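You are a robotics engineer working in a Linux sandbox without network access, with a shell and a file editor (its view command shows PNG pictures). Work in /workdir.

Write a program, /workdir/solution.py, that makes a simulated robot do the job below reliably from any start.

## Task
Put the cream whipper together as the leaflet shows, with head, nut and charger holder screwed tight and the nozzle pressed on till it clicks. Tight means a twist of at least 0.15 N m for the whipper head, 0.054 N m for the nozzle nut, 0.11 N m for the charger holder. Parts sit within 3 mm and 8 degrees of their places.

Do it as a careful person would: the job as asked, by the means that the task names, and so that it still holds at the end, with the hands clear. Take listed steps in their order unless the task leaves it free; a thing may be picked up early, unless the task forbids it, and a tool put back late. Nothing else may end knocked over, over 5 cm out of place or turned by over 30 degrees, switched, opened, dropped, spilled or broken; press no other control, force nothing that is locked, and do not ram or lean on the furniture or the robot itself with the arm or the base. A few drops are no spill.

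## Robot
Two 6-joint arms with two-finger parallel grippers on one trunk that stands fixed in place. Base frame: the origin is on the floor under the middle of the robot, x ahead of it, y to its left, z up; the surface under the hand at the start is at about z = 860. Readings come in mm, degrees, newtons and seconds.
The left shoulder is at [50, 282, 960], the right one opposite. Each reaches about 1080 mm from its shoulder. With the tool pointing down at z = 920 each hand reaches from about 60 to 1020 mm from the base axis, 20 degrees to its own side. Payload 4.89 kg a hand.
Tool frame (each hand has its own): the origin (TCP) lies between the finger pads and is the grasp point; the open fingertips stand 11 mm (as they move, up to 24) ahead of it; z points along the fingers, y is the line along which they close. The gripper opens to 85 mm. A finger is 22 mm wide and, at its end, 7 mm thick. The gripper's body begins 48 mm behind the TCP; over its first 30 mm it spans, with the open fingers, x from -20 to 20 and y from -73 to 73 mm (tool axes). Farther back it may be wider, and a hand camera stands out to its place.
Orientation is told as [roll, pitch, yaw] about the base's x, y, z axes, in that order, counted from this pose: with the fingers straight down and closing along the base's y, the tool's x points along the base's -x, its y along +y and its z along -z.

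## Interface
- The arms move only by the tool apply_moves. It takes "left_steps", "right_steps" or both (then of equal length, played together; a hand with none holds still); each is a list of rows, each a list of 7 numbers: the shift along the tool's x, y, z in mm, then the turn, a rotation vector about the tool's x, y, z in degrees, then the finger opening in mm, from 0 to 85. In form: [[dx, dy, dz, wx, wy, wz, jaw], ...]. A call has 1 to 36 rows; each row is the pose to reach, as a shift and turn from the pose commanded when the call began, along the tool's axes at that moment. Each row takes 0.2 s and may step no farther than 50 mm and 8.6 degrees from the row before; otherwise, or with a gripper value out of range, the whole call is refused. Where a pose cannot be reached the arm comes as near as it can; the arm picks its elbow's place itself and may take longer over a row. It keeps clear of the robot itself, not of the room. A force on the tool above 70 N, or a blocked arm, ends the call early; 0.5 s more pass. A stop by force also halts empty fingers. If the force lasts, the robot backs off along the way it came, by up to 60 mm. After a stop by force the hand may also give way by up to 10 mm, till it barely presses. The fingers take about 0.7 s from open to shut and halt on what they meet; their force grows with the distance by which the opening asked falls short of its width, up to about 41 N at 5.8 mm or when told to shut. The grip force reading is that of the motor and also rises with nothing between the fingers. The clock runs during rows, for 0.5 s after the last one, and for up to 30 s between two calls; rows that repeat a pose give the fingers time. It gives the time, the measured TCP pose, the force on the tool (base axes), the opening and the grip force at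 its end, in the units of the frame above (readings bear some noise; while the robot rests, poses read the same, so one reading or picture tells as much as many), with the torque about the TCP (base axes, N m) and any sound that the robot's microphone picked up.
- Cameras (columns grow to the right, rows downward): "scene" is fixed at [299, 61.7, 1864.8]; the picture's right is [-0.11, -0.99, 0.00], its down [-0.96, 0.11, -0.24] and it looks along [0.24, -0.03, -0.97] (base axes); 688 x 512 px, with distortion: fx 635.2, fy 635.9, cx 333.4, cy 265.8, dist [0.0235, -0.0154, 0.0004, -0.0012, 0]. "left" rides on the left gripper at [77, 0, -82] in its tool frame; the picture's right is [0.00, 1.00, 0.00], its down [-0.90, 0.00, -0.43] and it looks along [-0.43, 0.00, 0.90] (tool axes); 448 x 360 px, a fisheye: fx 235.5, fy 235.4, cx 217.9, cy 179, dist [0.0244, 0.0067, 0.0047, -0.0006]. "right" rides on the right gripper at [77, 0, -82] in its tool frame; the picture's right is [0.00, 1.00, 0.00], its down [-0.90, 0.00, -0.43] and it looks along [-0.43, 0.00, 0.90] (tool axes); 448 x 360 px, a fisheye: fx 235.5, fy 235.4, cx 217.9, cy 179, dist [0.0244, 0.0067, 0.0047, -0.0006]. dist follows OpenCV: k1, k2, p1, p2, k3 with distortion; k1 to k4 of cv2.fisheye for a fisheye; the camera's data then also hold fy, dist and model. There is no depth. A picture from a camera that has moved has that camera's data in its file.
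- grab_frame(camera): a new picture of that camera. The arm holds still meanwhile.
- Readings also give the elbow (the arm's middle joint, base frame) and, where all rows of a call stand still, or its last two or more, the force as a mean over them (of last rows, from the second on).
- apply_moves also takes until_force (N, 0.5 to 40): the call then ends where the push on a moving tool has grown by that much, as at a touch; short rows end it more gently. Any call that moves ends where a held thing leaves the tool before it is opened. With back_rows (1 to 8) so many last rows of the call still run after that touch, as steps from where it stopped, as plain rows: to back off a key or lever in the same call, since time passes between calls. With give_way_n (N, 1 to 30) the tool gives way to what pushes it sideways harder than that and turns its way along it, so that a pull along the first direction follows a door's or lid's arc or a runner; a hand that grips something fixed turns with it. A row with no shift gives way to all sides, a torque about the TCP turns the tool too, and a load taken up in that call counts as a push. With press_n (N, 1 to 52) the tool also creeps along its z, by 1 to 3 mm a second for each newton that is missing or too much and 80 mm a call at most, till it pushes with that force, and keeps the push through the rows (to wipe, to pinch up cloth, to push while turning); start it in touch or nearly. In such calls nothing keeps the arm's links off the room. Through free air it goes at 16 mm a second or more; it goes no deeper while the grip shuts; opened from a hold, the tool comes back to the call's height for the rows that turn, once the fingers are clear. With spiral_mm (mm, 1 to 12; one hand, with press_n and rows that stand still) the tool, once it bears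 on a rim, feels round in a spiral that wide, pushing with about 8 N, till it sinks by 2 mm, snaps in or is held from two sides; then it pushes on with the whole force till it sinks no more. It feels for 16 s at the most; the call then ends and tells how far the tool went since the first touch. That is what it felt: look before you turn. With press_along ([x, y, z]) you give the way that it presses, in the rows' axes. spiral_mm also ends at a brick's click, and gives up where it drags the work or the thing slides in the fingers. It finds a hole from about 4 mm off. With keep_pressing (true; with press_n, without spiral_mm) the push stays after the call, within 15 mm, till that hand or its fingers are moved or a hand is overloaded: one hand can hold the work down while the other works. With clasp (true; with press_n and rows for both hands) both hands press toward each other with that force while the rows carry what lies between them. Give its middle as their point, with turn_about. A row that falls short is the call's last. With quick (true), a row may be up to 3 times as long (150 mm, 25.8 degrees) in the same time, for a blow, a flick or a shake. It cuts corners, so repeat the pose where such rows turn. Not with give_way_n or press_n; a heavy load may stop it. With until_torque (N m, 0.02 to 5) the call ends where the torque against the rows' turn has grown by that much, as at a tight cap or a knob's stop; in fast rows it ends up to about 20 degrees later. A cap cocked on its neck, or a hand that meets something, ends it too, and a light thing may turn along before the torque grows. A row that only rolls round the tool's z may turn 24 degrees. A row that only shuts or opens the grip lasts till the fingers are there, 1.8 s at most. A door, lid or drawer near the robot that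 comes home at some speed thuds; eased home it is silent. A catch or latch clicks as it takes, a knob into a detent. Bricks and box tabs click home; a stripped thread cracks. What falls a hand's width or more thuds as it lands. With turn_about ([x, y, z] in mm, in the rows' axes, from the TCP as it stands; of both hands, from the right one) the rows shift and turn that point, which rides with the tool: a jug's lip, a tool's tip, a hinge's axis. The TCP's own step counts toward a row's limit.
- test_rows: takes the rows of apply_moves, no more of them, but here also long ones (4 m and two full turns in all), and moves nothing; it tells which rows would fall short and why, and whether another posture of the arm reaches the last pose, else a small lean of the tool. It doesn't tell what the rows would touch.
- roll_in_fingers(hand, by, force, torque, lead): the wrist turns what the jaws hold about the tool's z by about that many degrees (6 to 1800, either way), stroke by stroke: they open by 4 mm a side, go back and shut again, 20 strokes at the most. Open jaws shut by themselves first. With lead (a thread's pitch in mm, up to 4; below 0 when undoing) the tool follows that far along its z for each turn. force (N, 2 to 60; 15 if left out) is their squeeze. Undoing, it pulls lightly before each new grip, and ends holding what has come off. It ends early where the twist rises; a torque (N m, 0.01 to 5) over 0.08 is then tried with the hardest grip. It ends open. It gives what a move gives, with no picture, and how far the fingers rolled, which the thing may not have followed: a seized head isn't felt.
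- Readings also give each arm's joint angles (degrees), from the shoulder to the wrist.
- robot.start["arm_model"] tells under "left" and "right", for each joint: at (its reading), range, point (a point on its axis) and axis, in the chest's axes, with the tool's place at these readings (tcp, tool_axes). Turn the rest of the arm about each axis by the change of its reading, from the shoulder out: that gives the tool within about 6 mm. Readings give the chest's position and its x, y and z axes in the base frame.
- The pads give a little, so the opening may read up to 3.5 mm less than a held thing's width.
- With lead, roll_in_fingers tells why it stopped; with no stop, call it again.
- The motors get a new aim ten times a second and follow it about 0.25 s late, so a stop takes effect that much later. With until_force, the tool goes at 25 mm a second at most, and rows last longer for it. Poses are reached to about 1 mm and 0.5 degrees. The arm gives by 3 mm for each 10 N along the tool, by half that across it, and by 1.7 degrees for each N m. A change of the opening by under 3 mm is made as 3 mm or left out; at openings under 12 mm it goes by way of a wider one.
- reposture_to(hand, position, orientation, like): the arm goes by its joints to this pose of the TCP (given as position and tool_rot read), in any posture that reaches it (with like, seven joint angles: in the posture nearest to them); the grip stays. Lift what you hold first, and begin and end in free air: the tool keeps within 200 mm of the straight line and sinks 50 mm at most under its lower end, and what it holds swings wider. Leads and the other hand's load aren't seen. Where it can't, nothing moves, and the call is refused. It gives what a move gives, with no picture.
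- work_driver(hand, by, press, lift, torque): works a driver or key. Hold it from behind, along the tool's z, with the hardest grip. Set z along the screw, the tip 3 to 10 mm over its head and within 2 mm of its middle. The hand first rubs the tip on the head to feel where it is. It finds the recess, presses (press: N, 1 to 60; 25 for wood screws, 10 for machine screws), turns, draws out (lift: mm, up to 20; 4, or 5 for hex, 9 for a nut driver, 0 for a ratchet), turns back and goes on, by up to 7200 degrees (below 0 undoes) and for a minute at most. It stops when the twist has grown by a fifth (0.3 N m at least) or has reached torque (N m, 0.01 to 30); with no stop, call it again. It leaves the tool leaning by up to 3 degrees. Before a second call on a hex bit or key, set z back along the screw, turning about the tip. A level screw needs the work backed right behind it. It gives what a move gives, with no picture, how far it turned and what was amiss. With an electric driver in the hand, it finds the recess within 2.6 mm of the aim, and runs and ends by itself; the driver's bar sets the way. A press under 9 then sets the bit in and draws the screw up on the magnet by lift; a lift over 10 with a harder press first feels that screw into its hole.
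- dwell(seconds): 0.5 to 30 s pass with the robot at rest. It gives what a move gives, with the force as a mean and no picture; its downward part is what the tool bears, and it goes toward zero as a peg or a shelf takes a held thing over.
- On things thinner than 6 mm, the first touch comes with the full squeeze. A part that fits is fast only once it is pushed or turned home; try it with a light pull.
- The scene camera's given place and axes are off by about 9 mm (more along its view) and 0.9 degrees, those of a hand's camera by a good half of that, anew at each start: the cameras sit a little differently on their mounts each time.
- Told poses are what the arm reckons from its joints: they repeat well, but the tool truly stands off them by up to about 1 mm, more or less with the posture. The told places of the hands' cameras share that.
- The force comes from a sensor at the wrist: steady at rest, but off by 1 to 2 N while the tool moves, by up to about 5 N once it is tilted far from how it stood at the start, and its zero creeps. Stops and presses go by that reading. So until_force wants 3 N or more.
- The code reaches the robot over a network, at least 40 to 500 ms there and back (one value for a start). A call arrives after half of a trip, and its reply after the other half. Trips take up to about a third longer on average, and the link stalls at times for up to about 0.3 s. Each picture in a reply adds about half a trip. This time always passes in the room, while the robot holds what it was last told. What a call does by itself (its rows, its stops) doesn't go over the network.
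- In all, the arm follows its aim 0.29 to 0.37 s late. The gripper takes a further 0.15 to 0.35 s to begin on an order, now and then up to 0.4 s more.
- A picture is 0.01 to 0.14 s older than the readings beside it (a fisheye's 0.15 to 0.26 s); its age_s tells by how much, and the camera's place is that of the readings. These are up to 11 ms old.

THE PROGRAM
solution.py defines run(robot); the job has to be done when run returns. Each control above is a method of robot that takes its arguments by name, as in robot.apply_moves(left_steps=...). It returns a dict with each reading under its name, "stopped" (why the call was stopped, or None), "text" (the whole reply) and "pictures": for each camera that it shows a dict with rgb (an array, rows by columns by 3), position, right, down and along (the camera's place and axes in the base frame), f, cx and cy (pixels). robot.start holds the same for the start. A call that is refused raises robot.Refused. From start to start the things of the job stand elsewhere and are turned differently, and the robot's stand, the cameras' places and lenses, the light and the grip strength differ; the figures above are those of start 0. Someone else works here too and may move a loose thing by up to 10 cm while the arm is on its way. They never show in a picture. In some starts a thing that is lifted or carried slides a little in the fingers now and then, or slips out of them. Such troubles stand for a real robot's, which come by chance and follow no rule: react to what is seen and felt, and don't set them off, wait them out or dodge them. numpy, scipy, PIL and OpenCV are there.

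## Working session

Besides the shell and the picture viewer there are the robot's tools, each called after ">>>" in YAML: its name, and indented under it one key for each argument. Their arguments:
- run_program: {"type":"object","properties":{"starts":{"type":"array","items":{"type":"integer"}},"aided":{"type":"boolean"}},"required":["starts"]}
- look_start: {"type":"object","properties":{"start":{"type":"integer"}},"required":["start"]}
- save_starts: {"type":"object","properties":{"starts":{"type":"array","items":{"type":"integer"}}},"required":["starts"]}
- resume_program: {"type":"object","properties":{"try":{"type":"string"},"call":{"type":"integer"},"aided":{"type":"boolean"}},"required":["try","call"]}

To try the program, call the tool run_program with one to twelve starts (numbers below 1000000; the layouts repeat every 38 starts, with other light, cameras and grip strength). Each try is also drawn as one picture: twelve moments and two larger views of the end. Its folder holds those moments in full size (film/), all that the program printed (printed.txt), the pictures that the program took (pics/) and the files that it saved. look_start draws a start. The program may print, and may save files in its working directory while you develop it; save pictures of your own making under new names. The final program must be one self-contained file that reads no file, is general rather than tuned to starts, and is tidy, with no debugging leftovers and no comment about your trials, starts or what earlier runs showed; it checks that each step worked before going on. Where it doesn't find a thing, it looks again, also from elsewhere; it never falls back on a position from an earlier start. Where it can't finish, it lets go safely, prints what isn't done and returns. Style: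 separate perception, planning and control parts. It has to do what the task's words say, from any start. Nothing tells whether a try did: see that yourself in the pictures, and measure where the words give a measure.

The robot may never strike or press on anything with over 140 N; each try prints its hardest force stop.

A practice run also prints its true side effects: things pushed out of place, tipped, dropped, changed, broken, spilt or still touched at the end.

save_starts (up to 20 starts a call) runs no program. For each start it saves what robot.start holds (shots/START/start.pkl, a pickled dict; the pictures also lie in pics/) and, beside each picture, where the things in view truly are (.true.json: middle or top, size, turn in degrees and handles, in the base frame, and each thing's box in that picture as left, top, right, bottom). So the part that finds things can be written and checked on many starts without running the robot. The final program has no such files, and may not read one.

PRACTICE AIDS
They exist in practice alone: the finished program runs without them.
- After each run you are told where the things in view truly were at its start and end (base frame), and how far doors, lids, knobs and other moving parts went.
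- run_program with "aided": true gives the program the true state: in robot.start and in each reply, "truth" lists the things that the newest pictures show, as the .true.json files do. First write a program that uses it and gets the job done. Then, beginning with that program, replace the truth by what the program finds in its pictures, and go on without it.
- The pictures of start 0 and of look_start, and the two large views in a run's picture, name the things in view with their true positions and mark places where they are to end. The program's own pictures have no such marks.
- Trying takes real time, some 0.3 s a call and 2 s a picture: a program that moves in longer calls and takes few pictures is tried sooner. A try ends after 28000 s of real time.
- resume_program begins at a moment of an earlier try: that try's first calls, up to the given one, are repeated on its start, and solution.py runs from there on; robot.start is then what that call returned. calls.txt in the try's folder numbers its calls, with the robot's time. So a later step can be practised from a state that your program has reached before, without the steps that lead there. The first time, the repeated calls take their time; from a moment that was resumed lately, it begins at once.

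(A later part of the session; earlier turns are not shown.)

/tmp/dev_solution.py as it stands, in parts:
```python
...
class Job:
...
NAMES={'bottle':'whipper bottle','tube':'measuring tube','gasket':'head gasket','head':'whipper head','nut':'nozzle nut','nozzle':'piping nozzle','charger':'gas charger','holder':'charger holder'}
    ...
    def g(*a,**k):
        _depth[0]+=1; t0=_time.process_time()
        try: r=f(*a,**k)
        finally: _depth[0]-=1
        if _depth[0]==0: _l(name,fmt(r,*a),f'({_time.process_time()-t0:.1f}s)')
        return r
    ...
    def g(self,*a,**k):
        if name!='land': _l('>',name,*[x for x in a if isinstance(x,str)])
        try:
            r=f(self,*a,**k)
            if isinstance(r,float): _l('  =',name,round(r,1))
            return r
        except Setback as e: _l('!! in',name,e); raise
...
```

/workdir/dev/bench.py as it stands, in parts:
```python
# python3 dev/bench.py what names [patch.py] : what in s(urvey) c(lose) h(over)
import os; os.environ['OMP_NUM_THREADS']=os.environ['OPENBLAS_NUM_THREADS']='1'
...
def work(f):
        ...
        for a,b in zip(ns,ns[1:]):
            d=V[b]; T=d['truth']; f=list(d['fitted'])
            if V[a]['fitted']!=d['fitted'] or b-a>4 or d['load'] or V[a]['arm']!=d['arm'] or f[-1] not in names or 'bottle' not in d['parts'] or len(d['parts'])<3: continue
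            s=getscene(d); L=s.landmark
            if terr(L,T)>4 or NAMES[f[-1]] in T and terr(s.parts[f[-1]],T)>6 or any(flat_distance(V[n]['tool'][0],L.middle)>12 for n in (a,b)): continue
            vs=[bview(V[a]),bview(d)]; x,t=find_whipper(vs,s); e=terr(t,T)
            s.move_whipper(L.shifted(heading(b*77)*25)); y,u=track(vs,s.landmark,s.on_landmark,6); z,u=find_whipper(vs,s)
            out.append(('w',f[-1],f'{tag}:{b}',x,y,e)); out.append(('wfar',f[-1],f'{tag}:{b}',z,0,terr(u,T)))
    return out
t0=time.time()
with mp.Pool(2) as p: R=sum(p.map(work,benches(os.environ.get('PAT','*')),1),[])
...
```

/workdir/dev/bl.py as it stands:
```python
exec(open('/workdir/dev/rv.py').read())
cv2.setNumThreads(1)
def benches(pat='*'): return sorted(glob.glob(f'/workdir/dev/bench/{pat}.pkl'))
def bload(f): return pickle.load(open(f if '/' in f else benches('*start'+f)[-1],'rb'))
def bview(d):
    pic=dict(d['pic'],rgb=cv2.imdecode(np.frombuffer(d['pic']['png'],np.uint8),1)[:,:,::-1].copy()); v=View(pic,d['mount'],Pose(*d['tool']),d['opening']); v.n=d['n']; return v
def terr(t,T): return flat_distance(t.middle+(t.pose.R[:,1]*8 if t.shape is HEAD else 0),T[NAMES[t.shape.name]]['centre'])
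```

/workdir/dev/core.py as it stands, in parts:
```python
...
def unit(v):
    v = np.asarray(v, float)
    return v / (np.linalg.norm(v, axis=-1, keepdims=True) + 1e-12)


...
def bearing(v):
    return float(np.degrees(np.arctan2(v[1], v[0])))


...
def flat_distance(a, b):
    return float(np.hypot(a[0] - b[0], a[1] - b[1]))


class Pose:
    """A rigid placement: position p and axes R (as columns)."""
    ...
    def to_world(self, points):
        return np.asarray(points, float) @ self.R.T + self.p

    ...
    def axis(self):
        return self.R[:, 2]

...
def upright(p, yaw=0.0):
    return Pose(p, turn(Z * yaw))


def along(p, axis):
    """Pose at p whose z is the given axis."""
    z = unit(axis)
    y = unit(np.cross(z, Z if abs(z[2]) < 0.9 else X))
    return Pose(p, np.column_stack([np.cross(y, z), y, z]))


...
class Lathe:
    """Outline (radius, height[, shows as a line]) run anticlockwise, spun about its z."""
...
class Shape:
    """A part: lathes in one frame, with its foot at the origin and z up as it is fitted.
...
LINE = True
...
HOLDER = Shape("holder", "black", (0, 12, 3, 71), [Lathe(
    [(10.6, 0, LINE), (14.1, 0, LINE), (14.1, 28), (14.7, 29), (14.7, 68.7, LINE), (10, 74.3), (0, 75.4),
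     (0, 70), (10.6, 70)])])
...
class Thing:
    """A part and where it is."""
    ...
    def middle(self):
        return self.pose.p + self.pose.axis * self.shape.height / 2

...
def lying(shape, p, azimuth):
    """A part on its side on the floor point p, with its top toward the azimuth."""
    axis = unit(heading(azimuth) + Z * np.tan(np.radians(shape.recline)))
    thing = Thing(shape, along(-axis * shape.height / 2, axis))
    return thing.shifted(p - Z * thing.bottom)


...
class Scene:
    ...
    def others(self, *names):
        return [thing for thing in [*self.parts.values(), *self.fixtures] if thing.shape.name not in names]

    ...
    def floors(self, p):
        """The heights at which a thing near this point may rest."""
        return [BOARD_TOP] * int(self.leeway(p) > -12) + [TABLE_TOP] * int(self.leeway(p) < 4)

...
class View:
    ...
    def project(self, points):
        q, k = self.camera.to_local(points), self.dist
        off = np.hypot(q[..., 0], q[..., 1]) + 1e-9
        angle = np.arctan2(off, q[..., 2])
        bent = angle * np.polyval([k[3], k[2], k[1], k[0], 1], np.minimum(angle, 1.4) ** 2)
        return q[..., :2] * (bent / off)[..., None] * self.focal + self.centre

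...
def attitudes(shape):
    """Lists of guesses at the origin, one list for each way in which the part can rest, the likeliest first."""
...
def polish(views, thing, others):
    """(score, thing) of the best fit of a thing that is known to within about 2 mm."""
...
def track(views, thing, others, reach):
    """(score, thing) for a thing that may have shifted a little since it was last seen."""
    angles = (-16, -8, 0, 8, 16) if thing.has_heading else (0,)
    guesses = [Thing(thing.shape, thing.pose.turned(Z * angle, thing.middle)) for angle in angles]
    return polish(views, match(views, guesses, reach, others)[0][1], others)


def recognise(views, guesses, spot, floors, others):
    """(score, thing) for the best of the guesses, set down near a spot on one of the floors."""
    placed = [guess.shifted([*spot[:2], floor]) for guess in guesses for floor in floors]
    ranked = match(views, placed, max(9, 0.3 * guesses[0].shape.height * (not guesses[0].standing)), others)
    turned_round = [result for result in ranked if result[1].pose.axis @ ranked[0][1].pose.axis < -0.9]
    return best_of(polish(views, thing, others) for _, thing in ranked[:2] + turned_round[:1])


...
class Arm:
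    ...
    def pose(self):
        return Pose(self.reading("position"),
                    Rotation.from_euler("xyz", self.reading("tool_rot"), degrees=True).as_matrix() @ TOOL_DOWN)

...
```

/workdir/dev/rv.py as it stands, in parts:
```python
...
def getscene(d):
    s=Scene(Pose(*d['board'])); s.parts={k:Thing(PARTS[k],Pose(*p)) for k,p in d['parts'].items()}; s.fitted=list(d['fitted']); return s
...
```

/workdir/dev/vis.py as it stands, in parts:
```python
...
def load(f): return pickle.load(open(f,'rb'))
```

View /tmp/m.png

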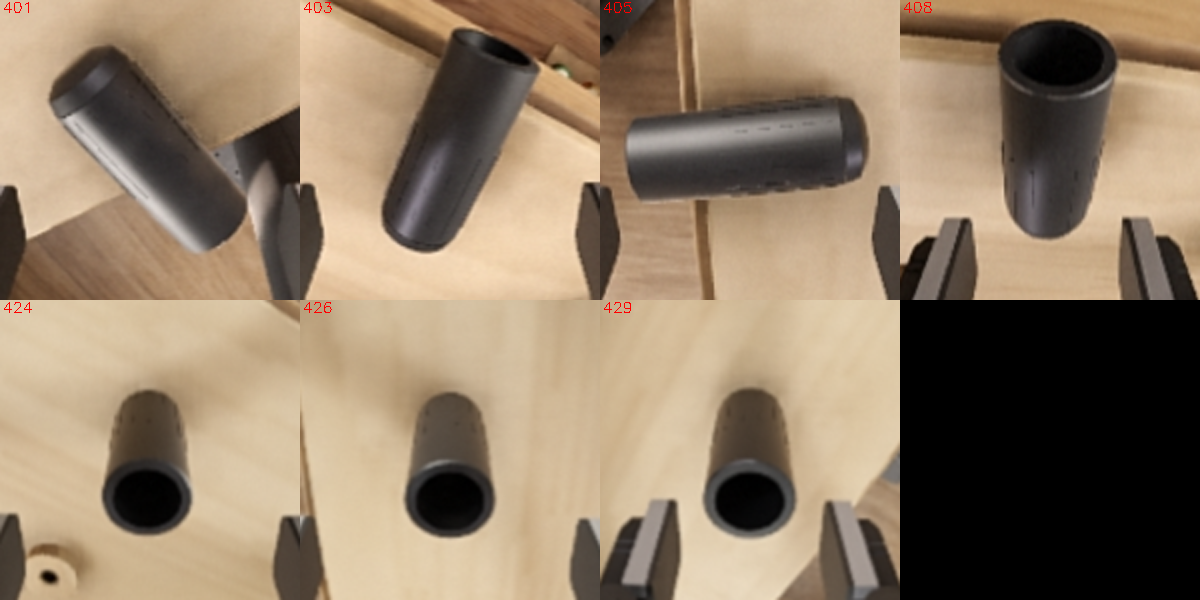

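```bash
cd /workdir && sed -i "s|fs=sorted(x for x in glob.glob(f\"/workdir/runs/{run}/pics/\*.png\") if not x.split('/')\[-1\].startswith('000'))|fs=sorted((x for x in glob.glob(f\"/workdir/runs/{run}/pics/*.png\") if not x.split('/')[-1].startswith('000')),key=lambda x:int(x.split('/')[-1].split('_')[0]))|" dev/mkbench.py && python3 dev/mkbench.py >/dev/null; ls dev/bench | wc -l; python3 - <<'EOF'
s=open('dev/bench.py').read()
s=s.replace("    return out\nt0","""    if 'f' in what:
        for ns,name in B['close']:
            d=V[ns[-1]]; s=getscene(d); T=d['truth']
            if name not in names or not 60<T[NAMES[name]]['tilt']<120 or flat_distance(V[ns[0]]['truth'][NAMES[name]]['centre'],T[NAMES[name]]['centre'])>1.5 or terr(s.parts[name],T)>10: continue
            nxt=getscene(next(x for x in V.values() if x['n']>ns[-1])).parts.get(name)
            if nxt is None or nxt.standing: continue
            good=nxt.pose.axis*(-1 if (tag,name)==('192','holder') else 1)
            vs=[bview(V[n]) for n in ns]; th=s.parts[name]; O=s.others(name)
            x,t=recognise(vs,list(attitudes(th.shape))[1],th.middle,s.floors(th.middle),O); r=[]
            for sign in (1,-1):
                u=lying(th.shape,np.array([*t.middle[:2],t.bottom]),bearing(t.pose.axis*sign*np.sign(t.pose.axis@good)))
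                r.append(track(vs,u,O,6))
            out.append(('flip',name,f'{tag}:{ns[-1]}',r[0][0],r[1][0],terr(r[0][1],T))); out.append(('asis',name,f'{tag}:{ns[-1]}',x*(t.pose.axis@good>0),r[1][0],terr(t,T)))
    return out
t0""")
open('dev/bench.py','w').write(s)
EOF
python3 dev/bench.py f holder,nozzle,nut
```

```text
56
asis holder 71 true [0.44 0.52 0.6  0.66] false [0.59 0.65 0.67] wrong 4 err [0.7  1.35 1.8 ] 192:405=0.52/0.57 119:647=0.52/0.54 198:374=0.63/0.64 116:410=0.44/0.44 78:554=0.63/0.62
asis nozzle 73 true [0.53 0.61 0.65 0.68] false [0.47 0.51 0.55] wrong 0 err [0.6  1.14 1.47] 57:496=0.68/0.55 120:300=0.53/0.40 56:383=0.63/0.50 51:491=0.62/0.47 51:672=0.62/0.48
asis nut 89 true [0.41 0.45 0.5  0.52] false [0.35 0.45 0.49] wrong 0 err [0.6  1.26 1.53] 57:161=0.53/0.46 168:190=0.57/0.49 39:205=0.51/0.43 49:264=0.51/0.42 39:216=0.49/0.40
flip holder 71 true [0.47 0.57 0.63 0.68] false [0.59 0.65 0.67] wrong 1 err [0.59 1.09 1.46] 198:374=0.63/0.64 86:637=0.68/0.66 191:416=0.70/0.67 46:349=0.65/0.61 78:554=0.66/0.62
flip nozzle 73 true [0.53 0.61 0.65 0.68] false [0.47 0.51 0.55] wrong 0 err [0.6  1.12 1.37] 57:496=0.68/0.55 120:300=0.53/0.40 56:383=0.63/0.50 51:491=0.62/0.47 86:499=0.62/0.47
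flip nut 89 true [0.41 0.45 0.5  0.53] false [0.35 0.45 0.49] wrong 0 err [0.57 1.25 1.55] 57:161=0.53/0.46 39:205=0.51/0.43 168:190=0.57/0.49 49:264=0.51/0.42 153:206=0.47/0.38
143s
```

```bash
cd /workdir && cat > /tmp/h1.py <<'EOF'
import os; os.environ['OMP_NUM_THREADS']=os.environ['OPENBLAS_NUM_THREADS']='1'
exec(open('/workdir/dev/bl.py').read())
C=[]
for f in benches():
    B=bload(f); V=B['V']; tag=B['run'].split('start')[1]; k=0
    for ns,name in B['close']:
        d=V[ns[-1]]; s=getscene(d); T=d['truth']
        if name!='holder' or flat_distance(V[ns[0]]['truth'][NAMES[name]]['centre'],T[NAMES[name]]['centre'])>1.5 or terr(s.parts[name],T)>10: continue
        nxt=next((getscene(x).parts.get(name) for x in V.values() if x['n']>ns[-1]),None); g=T[NAMES[name]]
        if nxt is None: continue
        p=np.array([*g['centre'][:2],nxt.bottom])
        if g['tilt']<5: kind,t='S',Thing(HOLDER,upright(p))
        elif g['tilt']>175: kind,t='U',Thing(HOLDER,along(p+Z*75,-Z)); k+=1
        elif 85<g['tilt']<95: kind,t='L',lying(HOLDER,p,bearing(nxt.pose.axis*(-1 if tag=='192' else 1)))
        else: continue
        if k<3: C.append((kind,f'{tag}:{ns[-1]}',[V[n] for n in ns],(t.pose.p,t.pose.R)))
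pickle.dump(C,open('/tmp/holders.pkl','wb')); print([sum(c[0]==k for c in C) for k in 'LSU'])
EOF
python3 /tmp/h1.py; cat > /tmp/h2.py <<'EOF'
import os; os.environ['OMP_NUM_THREADS']=os.environ['OPENBLAS_NUM_THREADS']='1'
exec(open('/workdir/dev/bl.py').read())
import multiprocessing as mp
C=pickle.load(open('/tmp/holders.pkl','rb')); C=[c for c in C if c[0]=='L'][::3]+[c for c in C if c[0]=='S'][::6]
C=[(k,[bview(d) for d in ds],Pose(*p)) for k,_,ds,p in C]
def shape(x): 
    rb,r0,r1,zc,rt,h=x
    return Shape('holder','black',(0,12,3,71),[Lathe([(rb,0,LINE),(r0,0,LINE),(r0,28),(r1,29),(r1,zc,LINE),(rt,h),(0,h),(0,70),(rb,70)])])
def ev(x):
    S=shape(x); return np.mean([polish(vs,Thing(S,p),[])[0] for k,vs,p in C])
x=np.array([10.6,14.1,14.7,68.5,11,75.]); steps=np.array([.5,.3,.3,.8,.8,.5])
with mp.Pool(2) as P:
    for it in range(3):
        for i in range(6):
            e=np.eye(6)[i]*steps; a,b,c,d=P.map(ev,[x-1.5*e,x-.5*e,x+.5*e,x+1.5*e]); q=np.polyfit([-1.5,-.5,.5,1.5],[a,b,c,d],2)
            x=x+e*(np.clip(-q[1]/2/q[0],-1.5,1.5) if q[0]<0 else np.sign(q[1]))
        print(x,ev(x),flush=True)
EOF
python3 /tmp/h2.py
```

```text
[71, 56, 2]
[10.45 14.4  14.25 67.7   9.93 74.28] 0.6541737923347385
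[10.18 14.21 14.24 66.9  11.13 73.59] 0.6714703737944367
[ 9.95 14.22 14.22 66.46 11.7  73.12] 0.6756462974804216
```

```bash
cd /workdir && python3 - <<'EOF'
s=open('/tmp/h2.py').read()
s=s.replace("rb,r0,r1,zc,rt,h=x","rb,r0,zf,zc,rt,h=x").replace("[(rb,0,LINE),(r0,0,LINE),(r0,28),(r1,29),(r1,zc,LINE),(rt,h),(0,h),(0,70),(rb,70)]","[(rb,0,LINE),(r0,0),(14.25,zf,LINE),(14.25,zc,LINE),(rt,h),(0,h),(0,70),(rb,70)]").replace("[10.6,14.1,14.7,68.5,11,75.]","[10,12.5,1,67.6,11.7,74.3]").replace("[.5,.3,.3,.8,.8,.5]","[.5,.6,.4,.6,.6,.5]")
open('/tmp/h3.py','w').write(s)
EOF
python3 /tmp/h3.py; cat > /tmp/h4.py <<'EOF'
exec(open('/workdir/dev/bl.py').read())
C=[c for c in pickle.load(open('/tmp/holders.pkl','rb')) if c[0]=='L'][::4][:18]; a=[];b=[]
for k,tag,ds,p in C:
    p=Pose(*p); vs=[bview(d) for d in ds]
    for out,z,sg in((a,0,-1),(b,75,1)):
        c=p.to_world(Z*z); v=max(vs,key=lambda v:unit(v.camera.p-c)@p.axis*sg)
        im=cv2.resize(cv2.getRectSubPix(v.rgb,(70,70),tuple(map(float,v.project(c)))),None,fx=2,fy=2,interpolation=cv2.INTER_CUBIC); cv2.putText(im,f'{tag} {unit(v.camera.p-c)@p.axis*sg:.2f}',(2,10),0,.35,(255,0,0)); out.append(im)
cv2.imwrite('/tmp/m.png',np.vstack([np.hstack(x) for x in(a[:9],b[:9],a[9:],b[9:])])[:,:,::-1])
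EOF
python3 /tmp/h4.py
```

```text
[10.07 13.1   1.05 66.7  11.24 73.75] 0.6770988903843016
[10.1  13.86  0.61 66.62 11.66 73.33] 0.6813733623400134
[10.06 13.68  0.72 66.58 12.08 73.01] 0.6829596579694851
```

View /tmp/m.png

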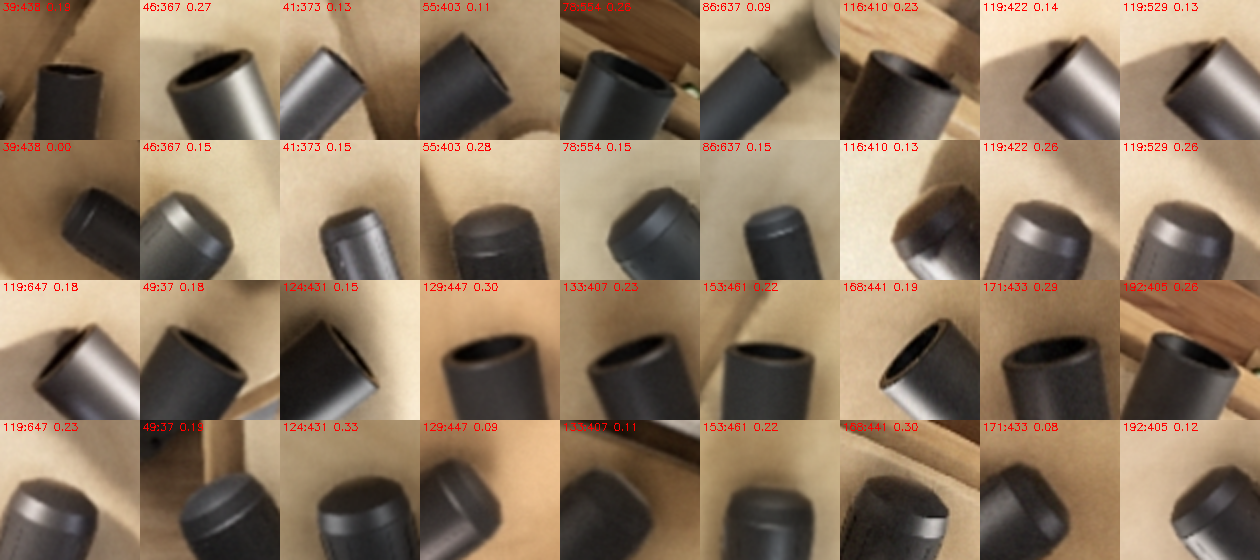

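```bash
cd /workdir && wc -l src/*.py && cat src/a_shapes.py
```

```text
   460 src/a_shapes.py
   154 src/b_view.py
   310 src/c_find.py
    65 src/d_kin.py
   465 src/e_plan.py
   139 src/f_arm.py
   529 src/g_job.py
  2122 total
"""Puts the cream whipper together: tube, gasket, head, nut, nozzle, charger, holder.

Lengths are in mm, angles in degrees, forces in N, torques in N m.
"""
import contextlib
import copy
import itertools
from collections import namedtuple

import cv2
import numpy as np
from scipy.optimize import least_squares
from scipy.spatial.distance import cdist
from scipy.spatial.transform import Rotation


class Setback(Exception):
    """A step did not work out; it may be tried again."""


class Lost(Setback):
    """A thing is not where it was; the table has to be looked over again."""


class Blocked(Setback):
    """An arm did not get where it was sent."""


class Impasse(Exception):
    """The job can't be finished."""


# ======================================================================================
# Geometry
# ======================================================================================

X, Y, Z = np.eye(3)
TOOL_DOWN = np.diag([-1.0, 1.0, -1.0])


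def unit(v):
    v = np.asarray(v, float)
    return v / (np.linalg.norm(v, axis=-1, keepdims=True) + 1e-12)


def turn(vector):
    """Rotation matrix of a rotation vector in degrees."""
    return cv2.Rodrigues(np.radians(np.asarray(vector, float)))[0]


def turn_vector(matrix):
    return Rotation.from_matrix(matrix).as_rotvec(degrees=True)


def heading(angle):
    return np.array([np.cos(np.radians(angle)), np.sin(np.radians(angle)), 0.0])


def bearing(v):
    return float(np.degrees(np.arctan2(v[1], v[0])))


def wrap(angle, period=360.0):
    return (angle + period / 2) % period - period / 2


def flat_distance(a, b):
    return float(np.hypot(a[0] - b[0], a[1] - b[1]))


class Pose:
    """A rigid placement: position p and axes R (as columns)."""

    def __init__(self, p=(0, 0, 0), R=np.eye(3)):
        self.p, self.R = np.array(p, float), np.array(R, float)

    def __matmul__(self, other):
        return Pose(self.p + self.R @ other.p, self.R @ other.R)

    def inverse(self):
        return Pose(-self.R.T @ self.p, self.R.T)

    def to_world(self, points):
        return np.asarray(points, float) @ self.R.T + self.p

    def to_local(self, points):
        return (np.asarray(points, float) - self.p) @ self.R

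    def shifted(self, step):
        return Pose(self.p + step, self.R)

    def at_height(self, z):
        return Pose([self.p[0], self.p[1], z], self.R)

    def turned(self, vector, pivot):
        R = turn(vector)
        return Pose(pivot + R @ (self.p - pivot), R @ self.R)

    def spun(self, angle):
        """Turned about its own z."""
        return Pose(self.p, self.R @ turn(Z * angle))

    @property
    def axis(self):
        return self.R[:, 2]

    @property
    def yaw(self):
        return bearing(self.R[:, 0])


def upright(p, yaw=0.0):
    return Pose(p, turn(Z * yaw))


def along(p, axis):
    """Pose at p whose z is the given axis."""
    z = unit(axis)
    y = unit(np.cross(z, Z if abs(z[2]) < 0.9 else X))
    return Pose(p, np.column_stack([np.cross(y, z), y, z]))


def tool_pose(p, yaw=0.0, lean=0.0):
    """Fingers down, camera looking toward yaw; lean swings the fingers that way too."""
    return Pose(p, turn(Z * yaw) @ turn(-Y * lean) @ TOOL_DOWN)


# ======================================================================================
# The parts, as solids of revolution
# ======================================================================================

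class Lathe:
    """Outline (radius, height[, shows as a line]) run anticlockwise, spun about its z."""

    CELL, SKIN = 0.2, 2

    def __init__(self, outline, place=Pose()):
        self.outline, self.place = outline, place
        self.corners = np.array([c[:2] for c in outline], float)
        self.lined = np.array([len(c) > 2 for c in outline])
        self.sides = np.roll(self.corners, -1, axis=0) - self.corners
        self.normals = unit(self.sides[:, ::-1] * [1, -1])
        self.radius, self.top = self.corners.max(axis=0)
        mask = np.zeros((int(self.top / self.CELL) + 4, int(self.radius / self.CELL) + 4), np.uint8)
        cv2.fillPoly(mask, [np.round(self.corners / self.CELL + [0, 1]).astype(np.int32)], 1)
        self.solid = cv2.erode(mask, np.ones((2 * self.SKIN + 1,) * 2, np.uint8)) > 0

    def skin(self, gap=4.0):
        """Points spread over the surface."""
        rings = [corner + side * share for corner, side in zip(self.corners, self.sides)
                 for share in np.arange(0, 1, gap / (np.linalg.norm(side) + 1e-6))]
        return self.place.to_world([r * heading(angle) + Z * z for r, z in rings
                                    for angle in np.linspace(0, 360, int(2 * np.pi * r / gap) + 2)[1:]])

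    def blocks(self, points, eye):
        """Which of the points this solid hides from the eye (all in its own frame)."""
        middle = Z * self.top / 2
        reach = np.hypot(self.radius, self.top / 2)
        way = unit(eye - points)
        nearest = ((middle - points) * way).sum(axis=1)
        miss = np.linalg.norm(points + way * nearest[:, None] - middle, axis=1)
        near = (miss < reach) & (nearest > -reach) & (nearest < np.linalg.norm(eye - points, axis=1))
        hidden = np.zeros(len(points), bool)
        if near.any():
            steps = np.maximum(nearest[near] - reach, 0.7)[:, None] + reach * 2 * np.linspace(0, 1, 48) ** 1.6
            q = points[near, None] + way[near, None] * steps[..., None]
            row = np.clip(q[..., 2] / self.CELL + 1.5, 0, self.solid.shape[0] - 1).astype(int)
            col = np.minimum(np.hypot(q[..., 0], q[..., 1]) / self.CELL + 0.5, self.solid.shape[1] - 1)
            hidden[near] = self.solid[row, col.astype(int)].any(axis=1)
        return hidden

    def edges(self, eye, gap):
        """Points and tangents of the contour and of the lined rims, as seen from the eye."""
        points, tangents = [], []
        off, toward = np.hypot(eye[0], eye[1]) + 1e-6, np.arctan2(eye[1], eye[0])
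        for i, (r, z) in enumerate(self.corners):
            if r <= 0:
                continue
            count = max(10, int(2 * np.pi * r / gap))
            a = toward + (np.arange(count) + 0.5) * 2 * np.pi / count
            sight = np.column_stack([off * np.cos(a - toward) - r, np.full(count, eye[2] - z)])
            before, after = sight @ self.normals[i - 1] > 0, sight @ self.normals[i] > 0
            a = a[(before | after) if self.lined[i] else (before != after)]
            points.append(np.column_stack([r * np.cos(a), r * np.sin(a), np.full(len(a), z)]))
            tangents.append(np.column_stack([-np.sin(a), np.cos(a), 0 * a]))
            dr, dz = self.sides[i]
            cosine = (r + dr / dz * (eye[2] - z)) / off if dz > 0.9 else 1.0
            if abs(cosine) < 1:
                count = max(1, int(round(np.hypot(dr, dz) / gap)))
                share = (np.arange(count)[:, None] + 0.5) / count
                for a in toward + np.arccos(cosine) * np.array([1, -1]):
                    out = np.array([np.cos(a), np.sin(a), 0.0])
                    points.append(out * r + Z * z + share * (out * dr + Z * dz))
                    tangents.append(np.tile(unit(out * dr + Z * dz), (count, 1)))
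        return np.vstack(points), np.vstack(tangents)


def zone(inner, outer, low, high):
    """Points spread through a ring-shaped space."""
    k = np.arange(40) + 0.5
    r = np.sqrt(inner ** 2 + (outer ** 2 - inner ** 2) * k / 40)
    return np.column_stack([r * np.cos(2.4 * k), r * np.sin(2.4 * k), low + (high - low) * (0.755 * k % 1)])


class Shape:
    """A part: lathes in one frame, with its foot at the origin and z up as it is fitted.

    Its colour shows on its face while it stands, else on its flank; recline is the slope of its axis when it lies.
    """

    def __init__(self, name, colour, face, lathes, lines=(), flank=None, recline=0.0):
        self.name, self.colour, self.lathes, self.lines, self.recline = name, colour, lathes, lines, recline
        self.face, self.flank = zone(*face), zone(*flank or face)
        self.radius, self.height = lathes[0].radius, lathes[0].top
        self.skin = np.vstack([lathe.skin() for lathe in lathes])

    def hides(self, points, eye):
        hidden = np.zeros(len(points), bool)
        for lathe in self.lathes:
            hidden |= lathe.blocks(lathe.place.to_local(points), lathe.place.to_local(eye))
        return hidden

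    def edges(self, eye, gap):
        found = [(lathe.place, *lathe.edges(lathe.place.to_local(eye), gap)) for lathe in self.lathes]
        for start, end in self.lines:
            steps = np.arange(2 * gap, np.linalg.norm(end - start), 4 * gap)
            found.append((along(start, end - start), np.outer(steps, Z), np.tile(Z, (len(steps), 1))))
        points = np.vstack([place.to_world(p) for place, p, _ in found])
        tangents = np.vstack([t @ place.R.T for place, _, t in found])
        seen = ~self.hides(points, eye)
        return points[seen], tangents[seen]


def rod(start, end, radius):
    span = np.subtract(end, start)
    length = np.linalg.norm(span)
    return Lathe([(0, 0), (radius, 0), (radius, length), (0, length)], along(start, span))


LINE = True
HEAD_DECK = 30.0
INLET = np.array([14.0, 0.0, HEAD_DECK])
STEM = np.array([-16.0, 0.0, HEAD_DECK])
LEVER = [(0, 14.2, 29.2), (0, 20.2, 39.5), (0, 33.4, 38.7), (0, 42.4, 13.4)]

BOTTLE = Shape("bottle", "black", (0, 14, 135, 135), [Lathe(
    [(0, 0), (31, 0), (31, 107), (21, 120), (21.9, 122), (21.9, 135, LINE), (15.8, 135, LINE), (15.8, 3), (0, 3)])])
MOUTH = Shape("mouth", "black", (0, 14, 0, 0), [Lathe([(15.8, 0), (21.9, 0), (21.9, 0.2), (15.8, 0.2)])])
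TUBE = Shape("tube", "white", (15, 20, 44, 44), [Lathe(
    [(11.3, 0, LINE), (14.2, 0), (14.2, 42.3), (21.6, 42.3), (21.6, 43.5, LINE), (14.2, 43.5), (14.2, 52, LINE),
     (11.3, 52, LINE)])], flank=(0, 11, 4, 40), recline=9.9)
GASKET = Shape("gasket", "red", (17.5, 20.5, 3, 3), [Lathe([(15.9, 0), (21.8, 0), (21.8, 3.9), (15.9, 3.9)])])
HEAD = Shape("head", "steel", (0, 26, HEAD_DECK, HEAD_DECK), [
    Lathe([(24, 0), (28.8, 0), (28.8, 28.6), (27.9, 30.2, LINE), (0, 30.2), (0, 22), (24, 22)]),
    Lathe([(5.9, 0), (10.4, 0), (10.4, 10.4, LINE), (5.9, 10.4, LINE)], Pose(INLET)),
    Lathe([(0, 0), (3.3, 0), (3.3, 12.4), (0, 12.4)], Pose(STEM)),
    *[rod(a, b, 3.1) for a, b in zip(LEVER, LEVER[1:])]], flank=(0, 24, 0, 14))
NUT = Shape("nut", "small steel", (0, 6, 2, 15), [Lathe(
    [(4.2, 0, LINE), (9.3, 0, LINE), (9.3, 15.5, LINE), (4.3, 15.5), (4.3, 24.5, LINE), (0, 24.5), (0, 13),
     (4.2, 13)])])
NOZZLE = Shape("nozzle", "small white", (3, 7, 2, 26), [Lathe(
    [(4.8, 0, LINE), (8, 0), (8, 11.2, LINE), (8.6, 13.2), (8.6, 24), (7.2, 29.4), (3.8, 37.5), (0, 37.5), (0, 12),
     (4.8, 12)])], flank=(0, 6, 2, 29))
CHARGER = Shape("charger", "gold", (0, 7, 20, 58), [Lathe(
    [(0, 0), (3.9, 0), (3.9, 11), (8.7, 20.5), (8.7, 55.5), (7.5, 60.7), (4.4, 63.8), (0, 65.3)])])
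HOLDER = Shape("holder", "black", (0, 12, 3, 71), [Lathe(
    [(10.6, 0, LINE), (14.1, 0, LINE), (14.1, 28), (14.7, 29), (14.7, 68.7, LINE), (10, 74.3), (0, 75.4),
     (0, 70), (10.6, 70)])])

PARTS = {shape.name: shape for shape in (BOTTLE, GASKET, TUBE, HEAD, HOLDER, CHARGER, NOZZLE, NUT)}
ROLLING = ("nut", "nozzle", "holder", "charger", "tube", "head")
FLAT_TOPPED = ("tube", "head")

# Where a part belongs: its foot in the frame of another part; and how far above that it first
# bears on the other, lands when it misses the hole, and begins to overlap with anything.
Seat = namedtuple("Seat", "base foot touch rim entry")
SEATS = {"tube": Seat("bottle", Z * 93, 0, 42, 42),
         "gasket": Seat("bottle", Z * 136.6, 0, 8.5, 9),
         "head": Seat("bottle", Z * 125, 7.5, 15.5, 20),
         "nut": Seat("head", STEM, 8, 11, 12.4),
         "nozzle": Seat("head", STEM + Z * 16, 7.3, 9, 9),
         "charger": Seat("head", INLET, 0, 10.4, 10.4),
         "holder": Seat("head", INLET, 5.7, 10.4, 65.3)}
LAID_IN = ("tube", "gasket", "charger")
COVERED_BY = {"head": ("tube", "gasket"), "nozzle": ("nut",), "holder": ("charger",)}

# How a standing part is taken: the fingertips' height over its foot, the width in the jaws,
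# their opening before and after, how far that width may be off, and how far off its axis they close.
Grip = namedtuple("Grip", "height width opening slack off_centre", defaults=[2.5, 0])
GRIPS = {"tube": Grip(44.6, 28.3, 52),
         "gasket": Grip(0.7, 9.4, 20, 4.8, 16.8),
         "head": Grip(8, 58, 72),
         "nut": Grip(5.5, 18.3, 29, 1.5),
         "nozzle": Grip(10, 16.3, 29),
         "charger": Grip(34, 17.7, 29),
         "holder": Grip(55, 28, 40)}

# How a part is screwed: pitch; the push while it runs down; the twist that tells it is snug,
# the twist aimed at and the least that will do; the fingertips' least height over its seat;
# and the lift that clears its neighbours when the hand turns back.
Thread = namedtuple("Thread", "pitch press snug tight enough lowest lift")
THREADS = {"head": Thread(3, 12, 0.11, 0.33, 0.22, 8, 42),
           "nut": Thread(1, 5, 0.07, 0.115, 0.08, 11.5, 6),
           "holder": Thread(2, 10, 0.11, 0.19, 0.145, 57, 3)}

TABLE_TOP, BOARD_TOP = 860.0, 872.0
BOARD_HALF = np.array([135.0, 440.0])
BOARD_CORNERS = np.array([[1, 1, 0], [-1, 1, 0], [-1, -1, 0], [1, -1, 0]]) * [*BOARD_HALF, 0]
POST_AT, RING_AT = np.array([-50.0, 220.0, 0.0]), np.array([42.0, -125.0, 0.0])
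POST = Shape("post", "wood", (0, 18, 18, 18), [Lathe([(0, 0), (19, 0), (19, 18), (0, 18)])])
RING = Shape("ring", "wood", (5, 14, 11, 11), [Lathe([(4.3, 0), (15.3, 0), (15.3, 10.6, LINE), (4.3, 10.6, LINE)])])
BOARD = Shape("board", "wood", (0, 100, 0, 0), [Lathe(RING.lathes[0].outline, Pose(RING_AT))],
              list(zip(BOARD_CORNERS, np.roll(BOARD_CORNERS, 1, axis=0))))


class Thing:
    """A part and where it is."""

    def __init__(self, shape, pose):
        self.shape, self.pose = shape, pose

    @property
    def middle(self):
        return self.pose.p + self.pose.axis * self.shape.height / 2

    @property
    def standing(self):
        return self.pose.axis[2] > 0.9

    @property
    def upside_down(self):
        return self.pose.axis[2] < -0.9

    @property
    def face(self):
        return self.pose.to_world(self.shape.face if self.standing else self.shape.flank)

    @property
    def has_heading(self):
        return self.shape.name == "head" or not (self.standing or self.upside_down)

    def hides(self, points, eye):
        return self.shape.hides(self.pose.to_local(points), self.pose.to_local(eye))

    def shifted(self, step):
        return Thing(self.shape, self.pose.shifted(step))

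    def spun(self, angle):
        return Thing(self.shape, self.pose.spun(angle))

    def seen_from(self, frame):
        return Thing(self.shape, frame.inverse() @ self.pose)

    def carried_by(self, frame):
        return Thing(self.shape, frame @ self.pose)

    @property
    def skin(self):
        return self.pose.to_world(self.shape.skin)

    @property
    def top(self):
        return self.skin[:, 2].max()

    @property
    def bottom(self):
        rise = self.pose.axis[2]
        return self.pose.p[2] + (self.shape.lathes[0].corners @ [-np.sqrt(max(0, 1 - rise ** 2)), rise]).min()


def grip_on(load):
    """How a part, given in the tool's frame, lies in the jaws: across them, or from end to end."""
    name, length = load.shape.name, load.shape.height
    return Grip(0, length, min(85, length + 14)) if name in ROLLING and abs(load.pose.axis[1]) > 0.9 else GRIPS[name]


def joined(base, parts):
    """One shape for a thing and the parts that sit on it."""
    shape = copy.copy(base.shape)
    shape.lathes = shape.lathes + [Lathe(lathe.outline, part.seen_from(base.pose).pose @ lathe.place)
                                   for part in parts for lathe in part.shape.lathes]
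    return shape


def lying(shape, p, azimuth):
    """A part on its side on the floor point p, with its top toward the azimuth."""
    axis = unit(heading(azimuth) + Z * np.tan(np.radians(shape.recline)))
    thing = Thing(shape, along(-axis * shape.height / 2, axis))
    return thing.shifted(p - Z * thing.bottom)


def backdrop():
    """Points, in the board's frame, on the leaflet and on a fence before the other things on the table."""
    span, rise = np.arange(-500, 501, 12.0), np.arange(0, 265, 12.0)
    leaflet = [(138 + 0.7 * z, y, z) for y in span if abs(y) < 225 for z in rise]
    behind = [(150 + max(0, k - 84), y, min(k, 84)) for y in span if abs(y) > 210 for k in rise]
    beside = [(x, side * (480 + max(0, k - 84)), min(k, 84)) for x in span if abs(x) < 170 for k in rise[:14]
              for side in (1, -1)]
    return np.array(leaflet + behind + beside)


class Scene:
    """What is known of the table: the board, where each part is, and which parts are fitted."""

    def __init__(self, board):
        self.board, self.parts, self.fitted = board, {}, ["bottle"]
        trunk = [(155, y, z) for y in range(-480, 481, 20) for z in range(860, 1001, 20)]
        self.surroundings = np.vstack([board.to_world(backdrop()), trunk])
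        self.fixtures = [Thing(POST, board @ Pose(POST_AT)), Thing(RING, board @ Pose(RING_AT))]
        self.steadying_arm, self.false_leads = [], []

    @property
    def landmark(self):
        """The part by which the whipper is best located at this stage."""
        return next(self.parts[name] for name in ("head", "gasket", "tube", "bottle") if name in self.fitted)

    @property
    def on_landmark(self):
        return [self.parts[name] for name in self.fitted[self.fitted.index(self.landmark.shape.name) + 1:]]

    @property
    def top(self):
        return max([BOARD_TOP + BOTTLE.height] + [thing.top for thing in self.parts.values()])

    def others(self, *names):
        return [thing for thing in [*self.parts.values(), *self.fixtures] if thing.shape.name not in names]

    def obstacles(self, *names):
        return np.vstack([self.surroundings, *self.steadying_arm, *(thing.skin for thing in self.others(*names))])

    def leeway(self, p):
        """How far inside the board's edge a point is."""
        return (BOARD_HALF - np.abs(self.board.to_local(p)[:2])).min()

    def floors(self, p):
        """The heights at which a thing near this point may rest."""
        return [BOARD_TOP] * int(self.leeway(p) > -12) + [TABLE_TOP] * int(self.leeway(p) < 4)

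    def home(self, name):
        """A part as it stands when it is fitted."""
        return Thing(PARTS[name], self.parts[SEATS[name].base].pose @ Pose(SEATS[name].foot))

    def seat(self, name, gap=0.0):
        """Enters a part as being on the whipper, upright, that far above its seat."""
        home = self.home(name)
        self.parts[name] = Thing(home.shape, upright(home.pose.p + Z * gap, self.parts.get(name, home).pose.yaw))
        if name not in self.fitted:
            self.fitted.append(name)

    def remove(self, name):
        if name in self.fitted:
            self.fitted.remove(name)
        return self.parts.pop(name)

    def move_whipper(self, landmark):
        """Takes all fitted parts along to where the landmark is now seen."""
        old = self.landmark.pose
        motion = upright([*landmark.pose.p[:2], old.p[2]], landmark.pose.yaw) @ old.inverse()
        for name in self.fitted:
            self.parts[name] = self.parts[name].carried_by(motion)
```

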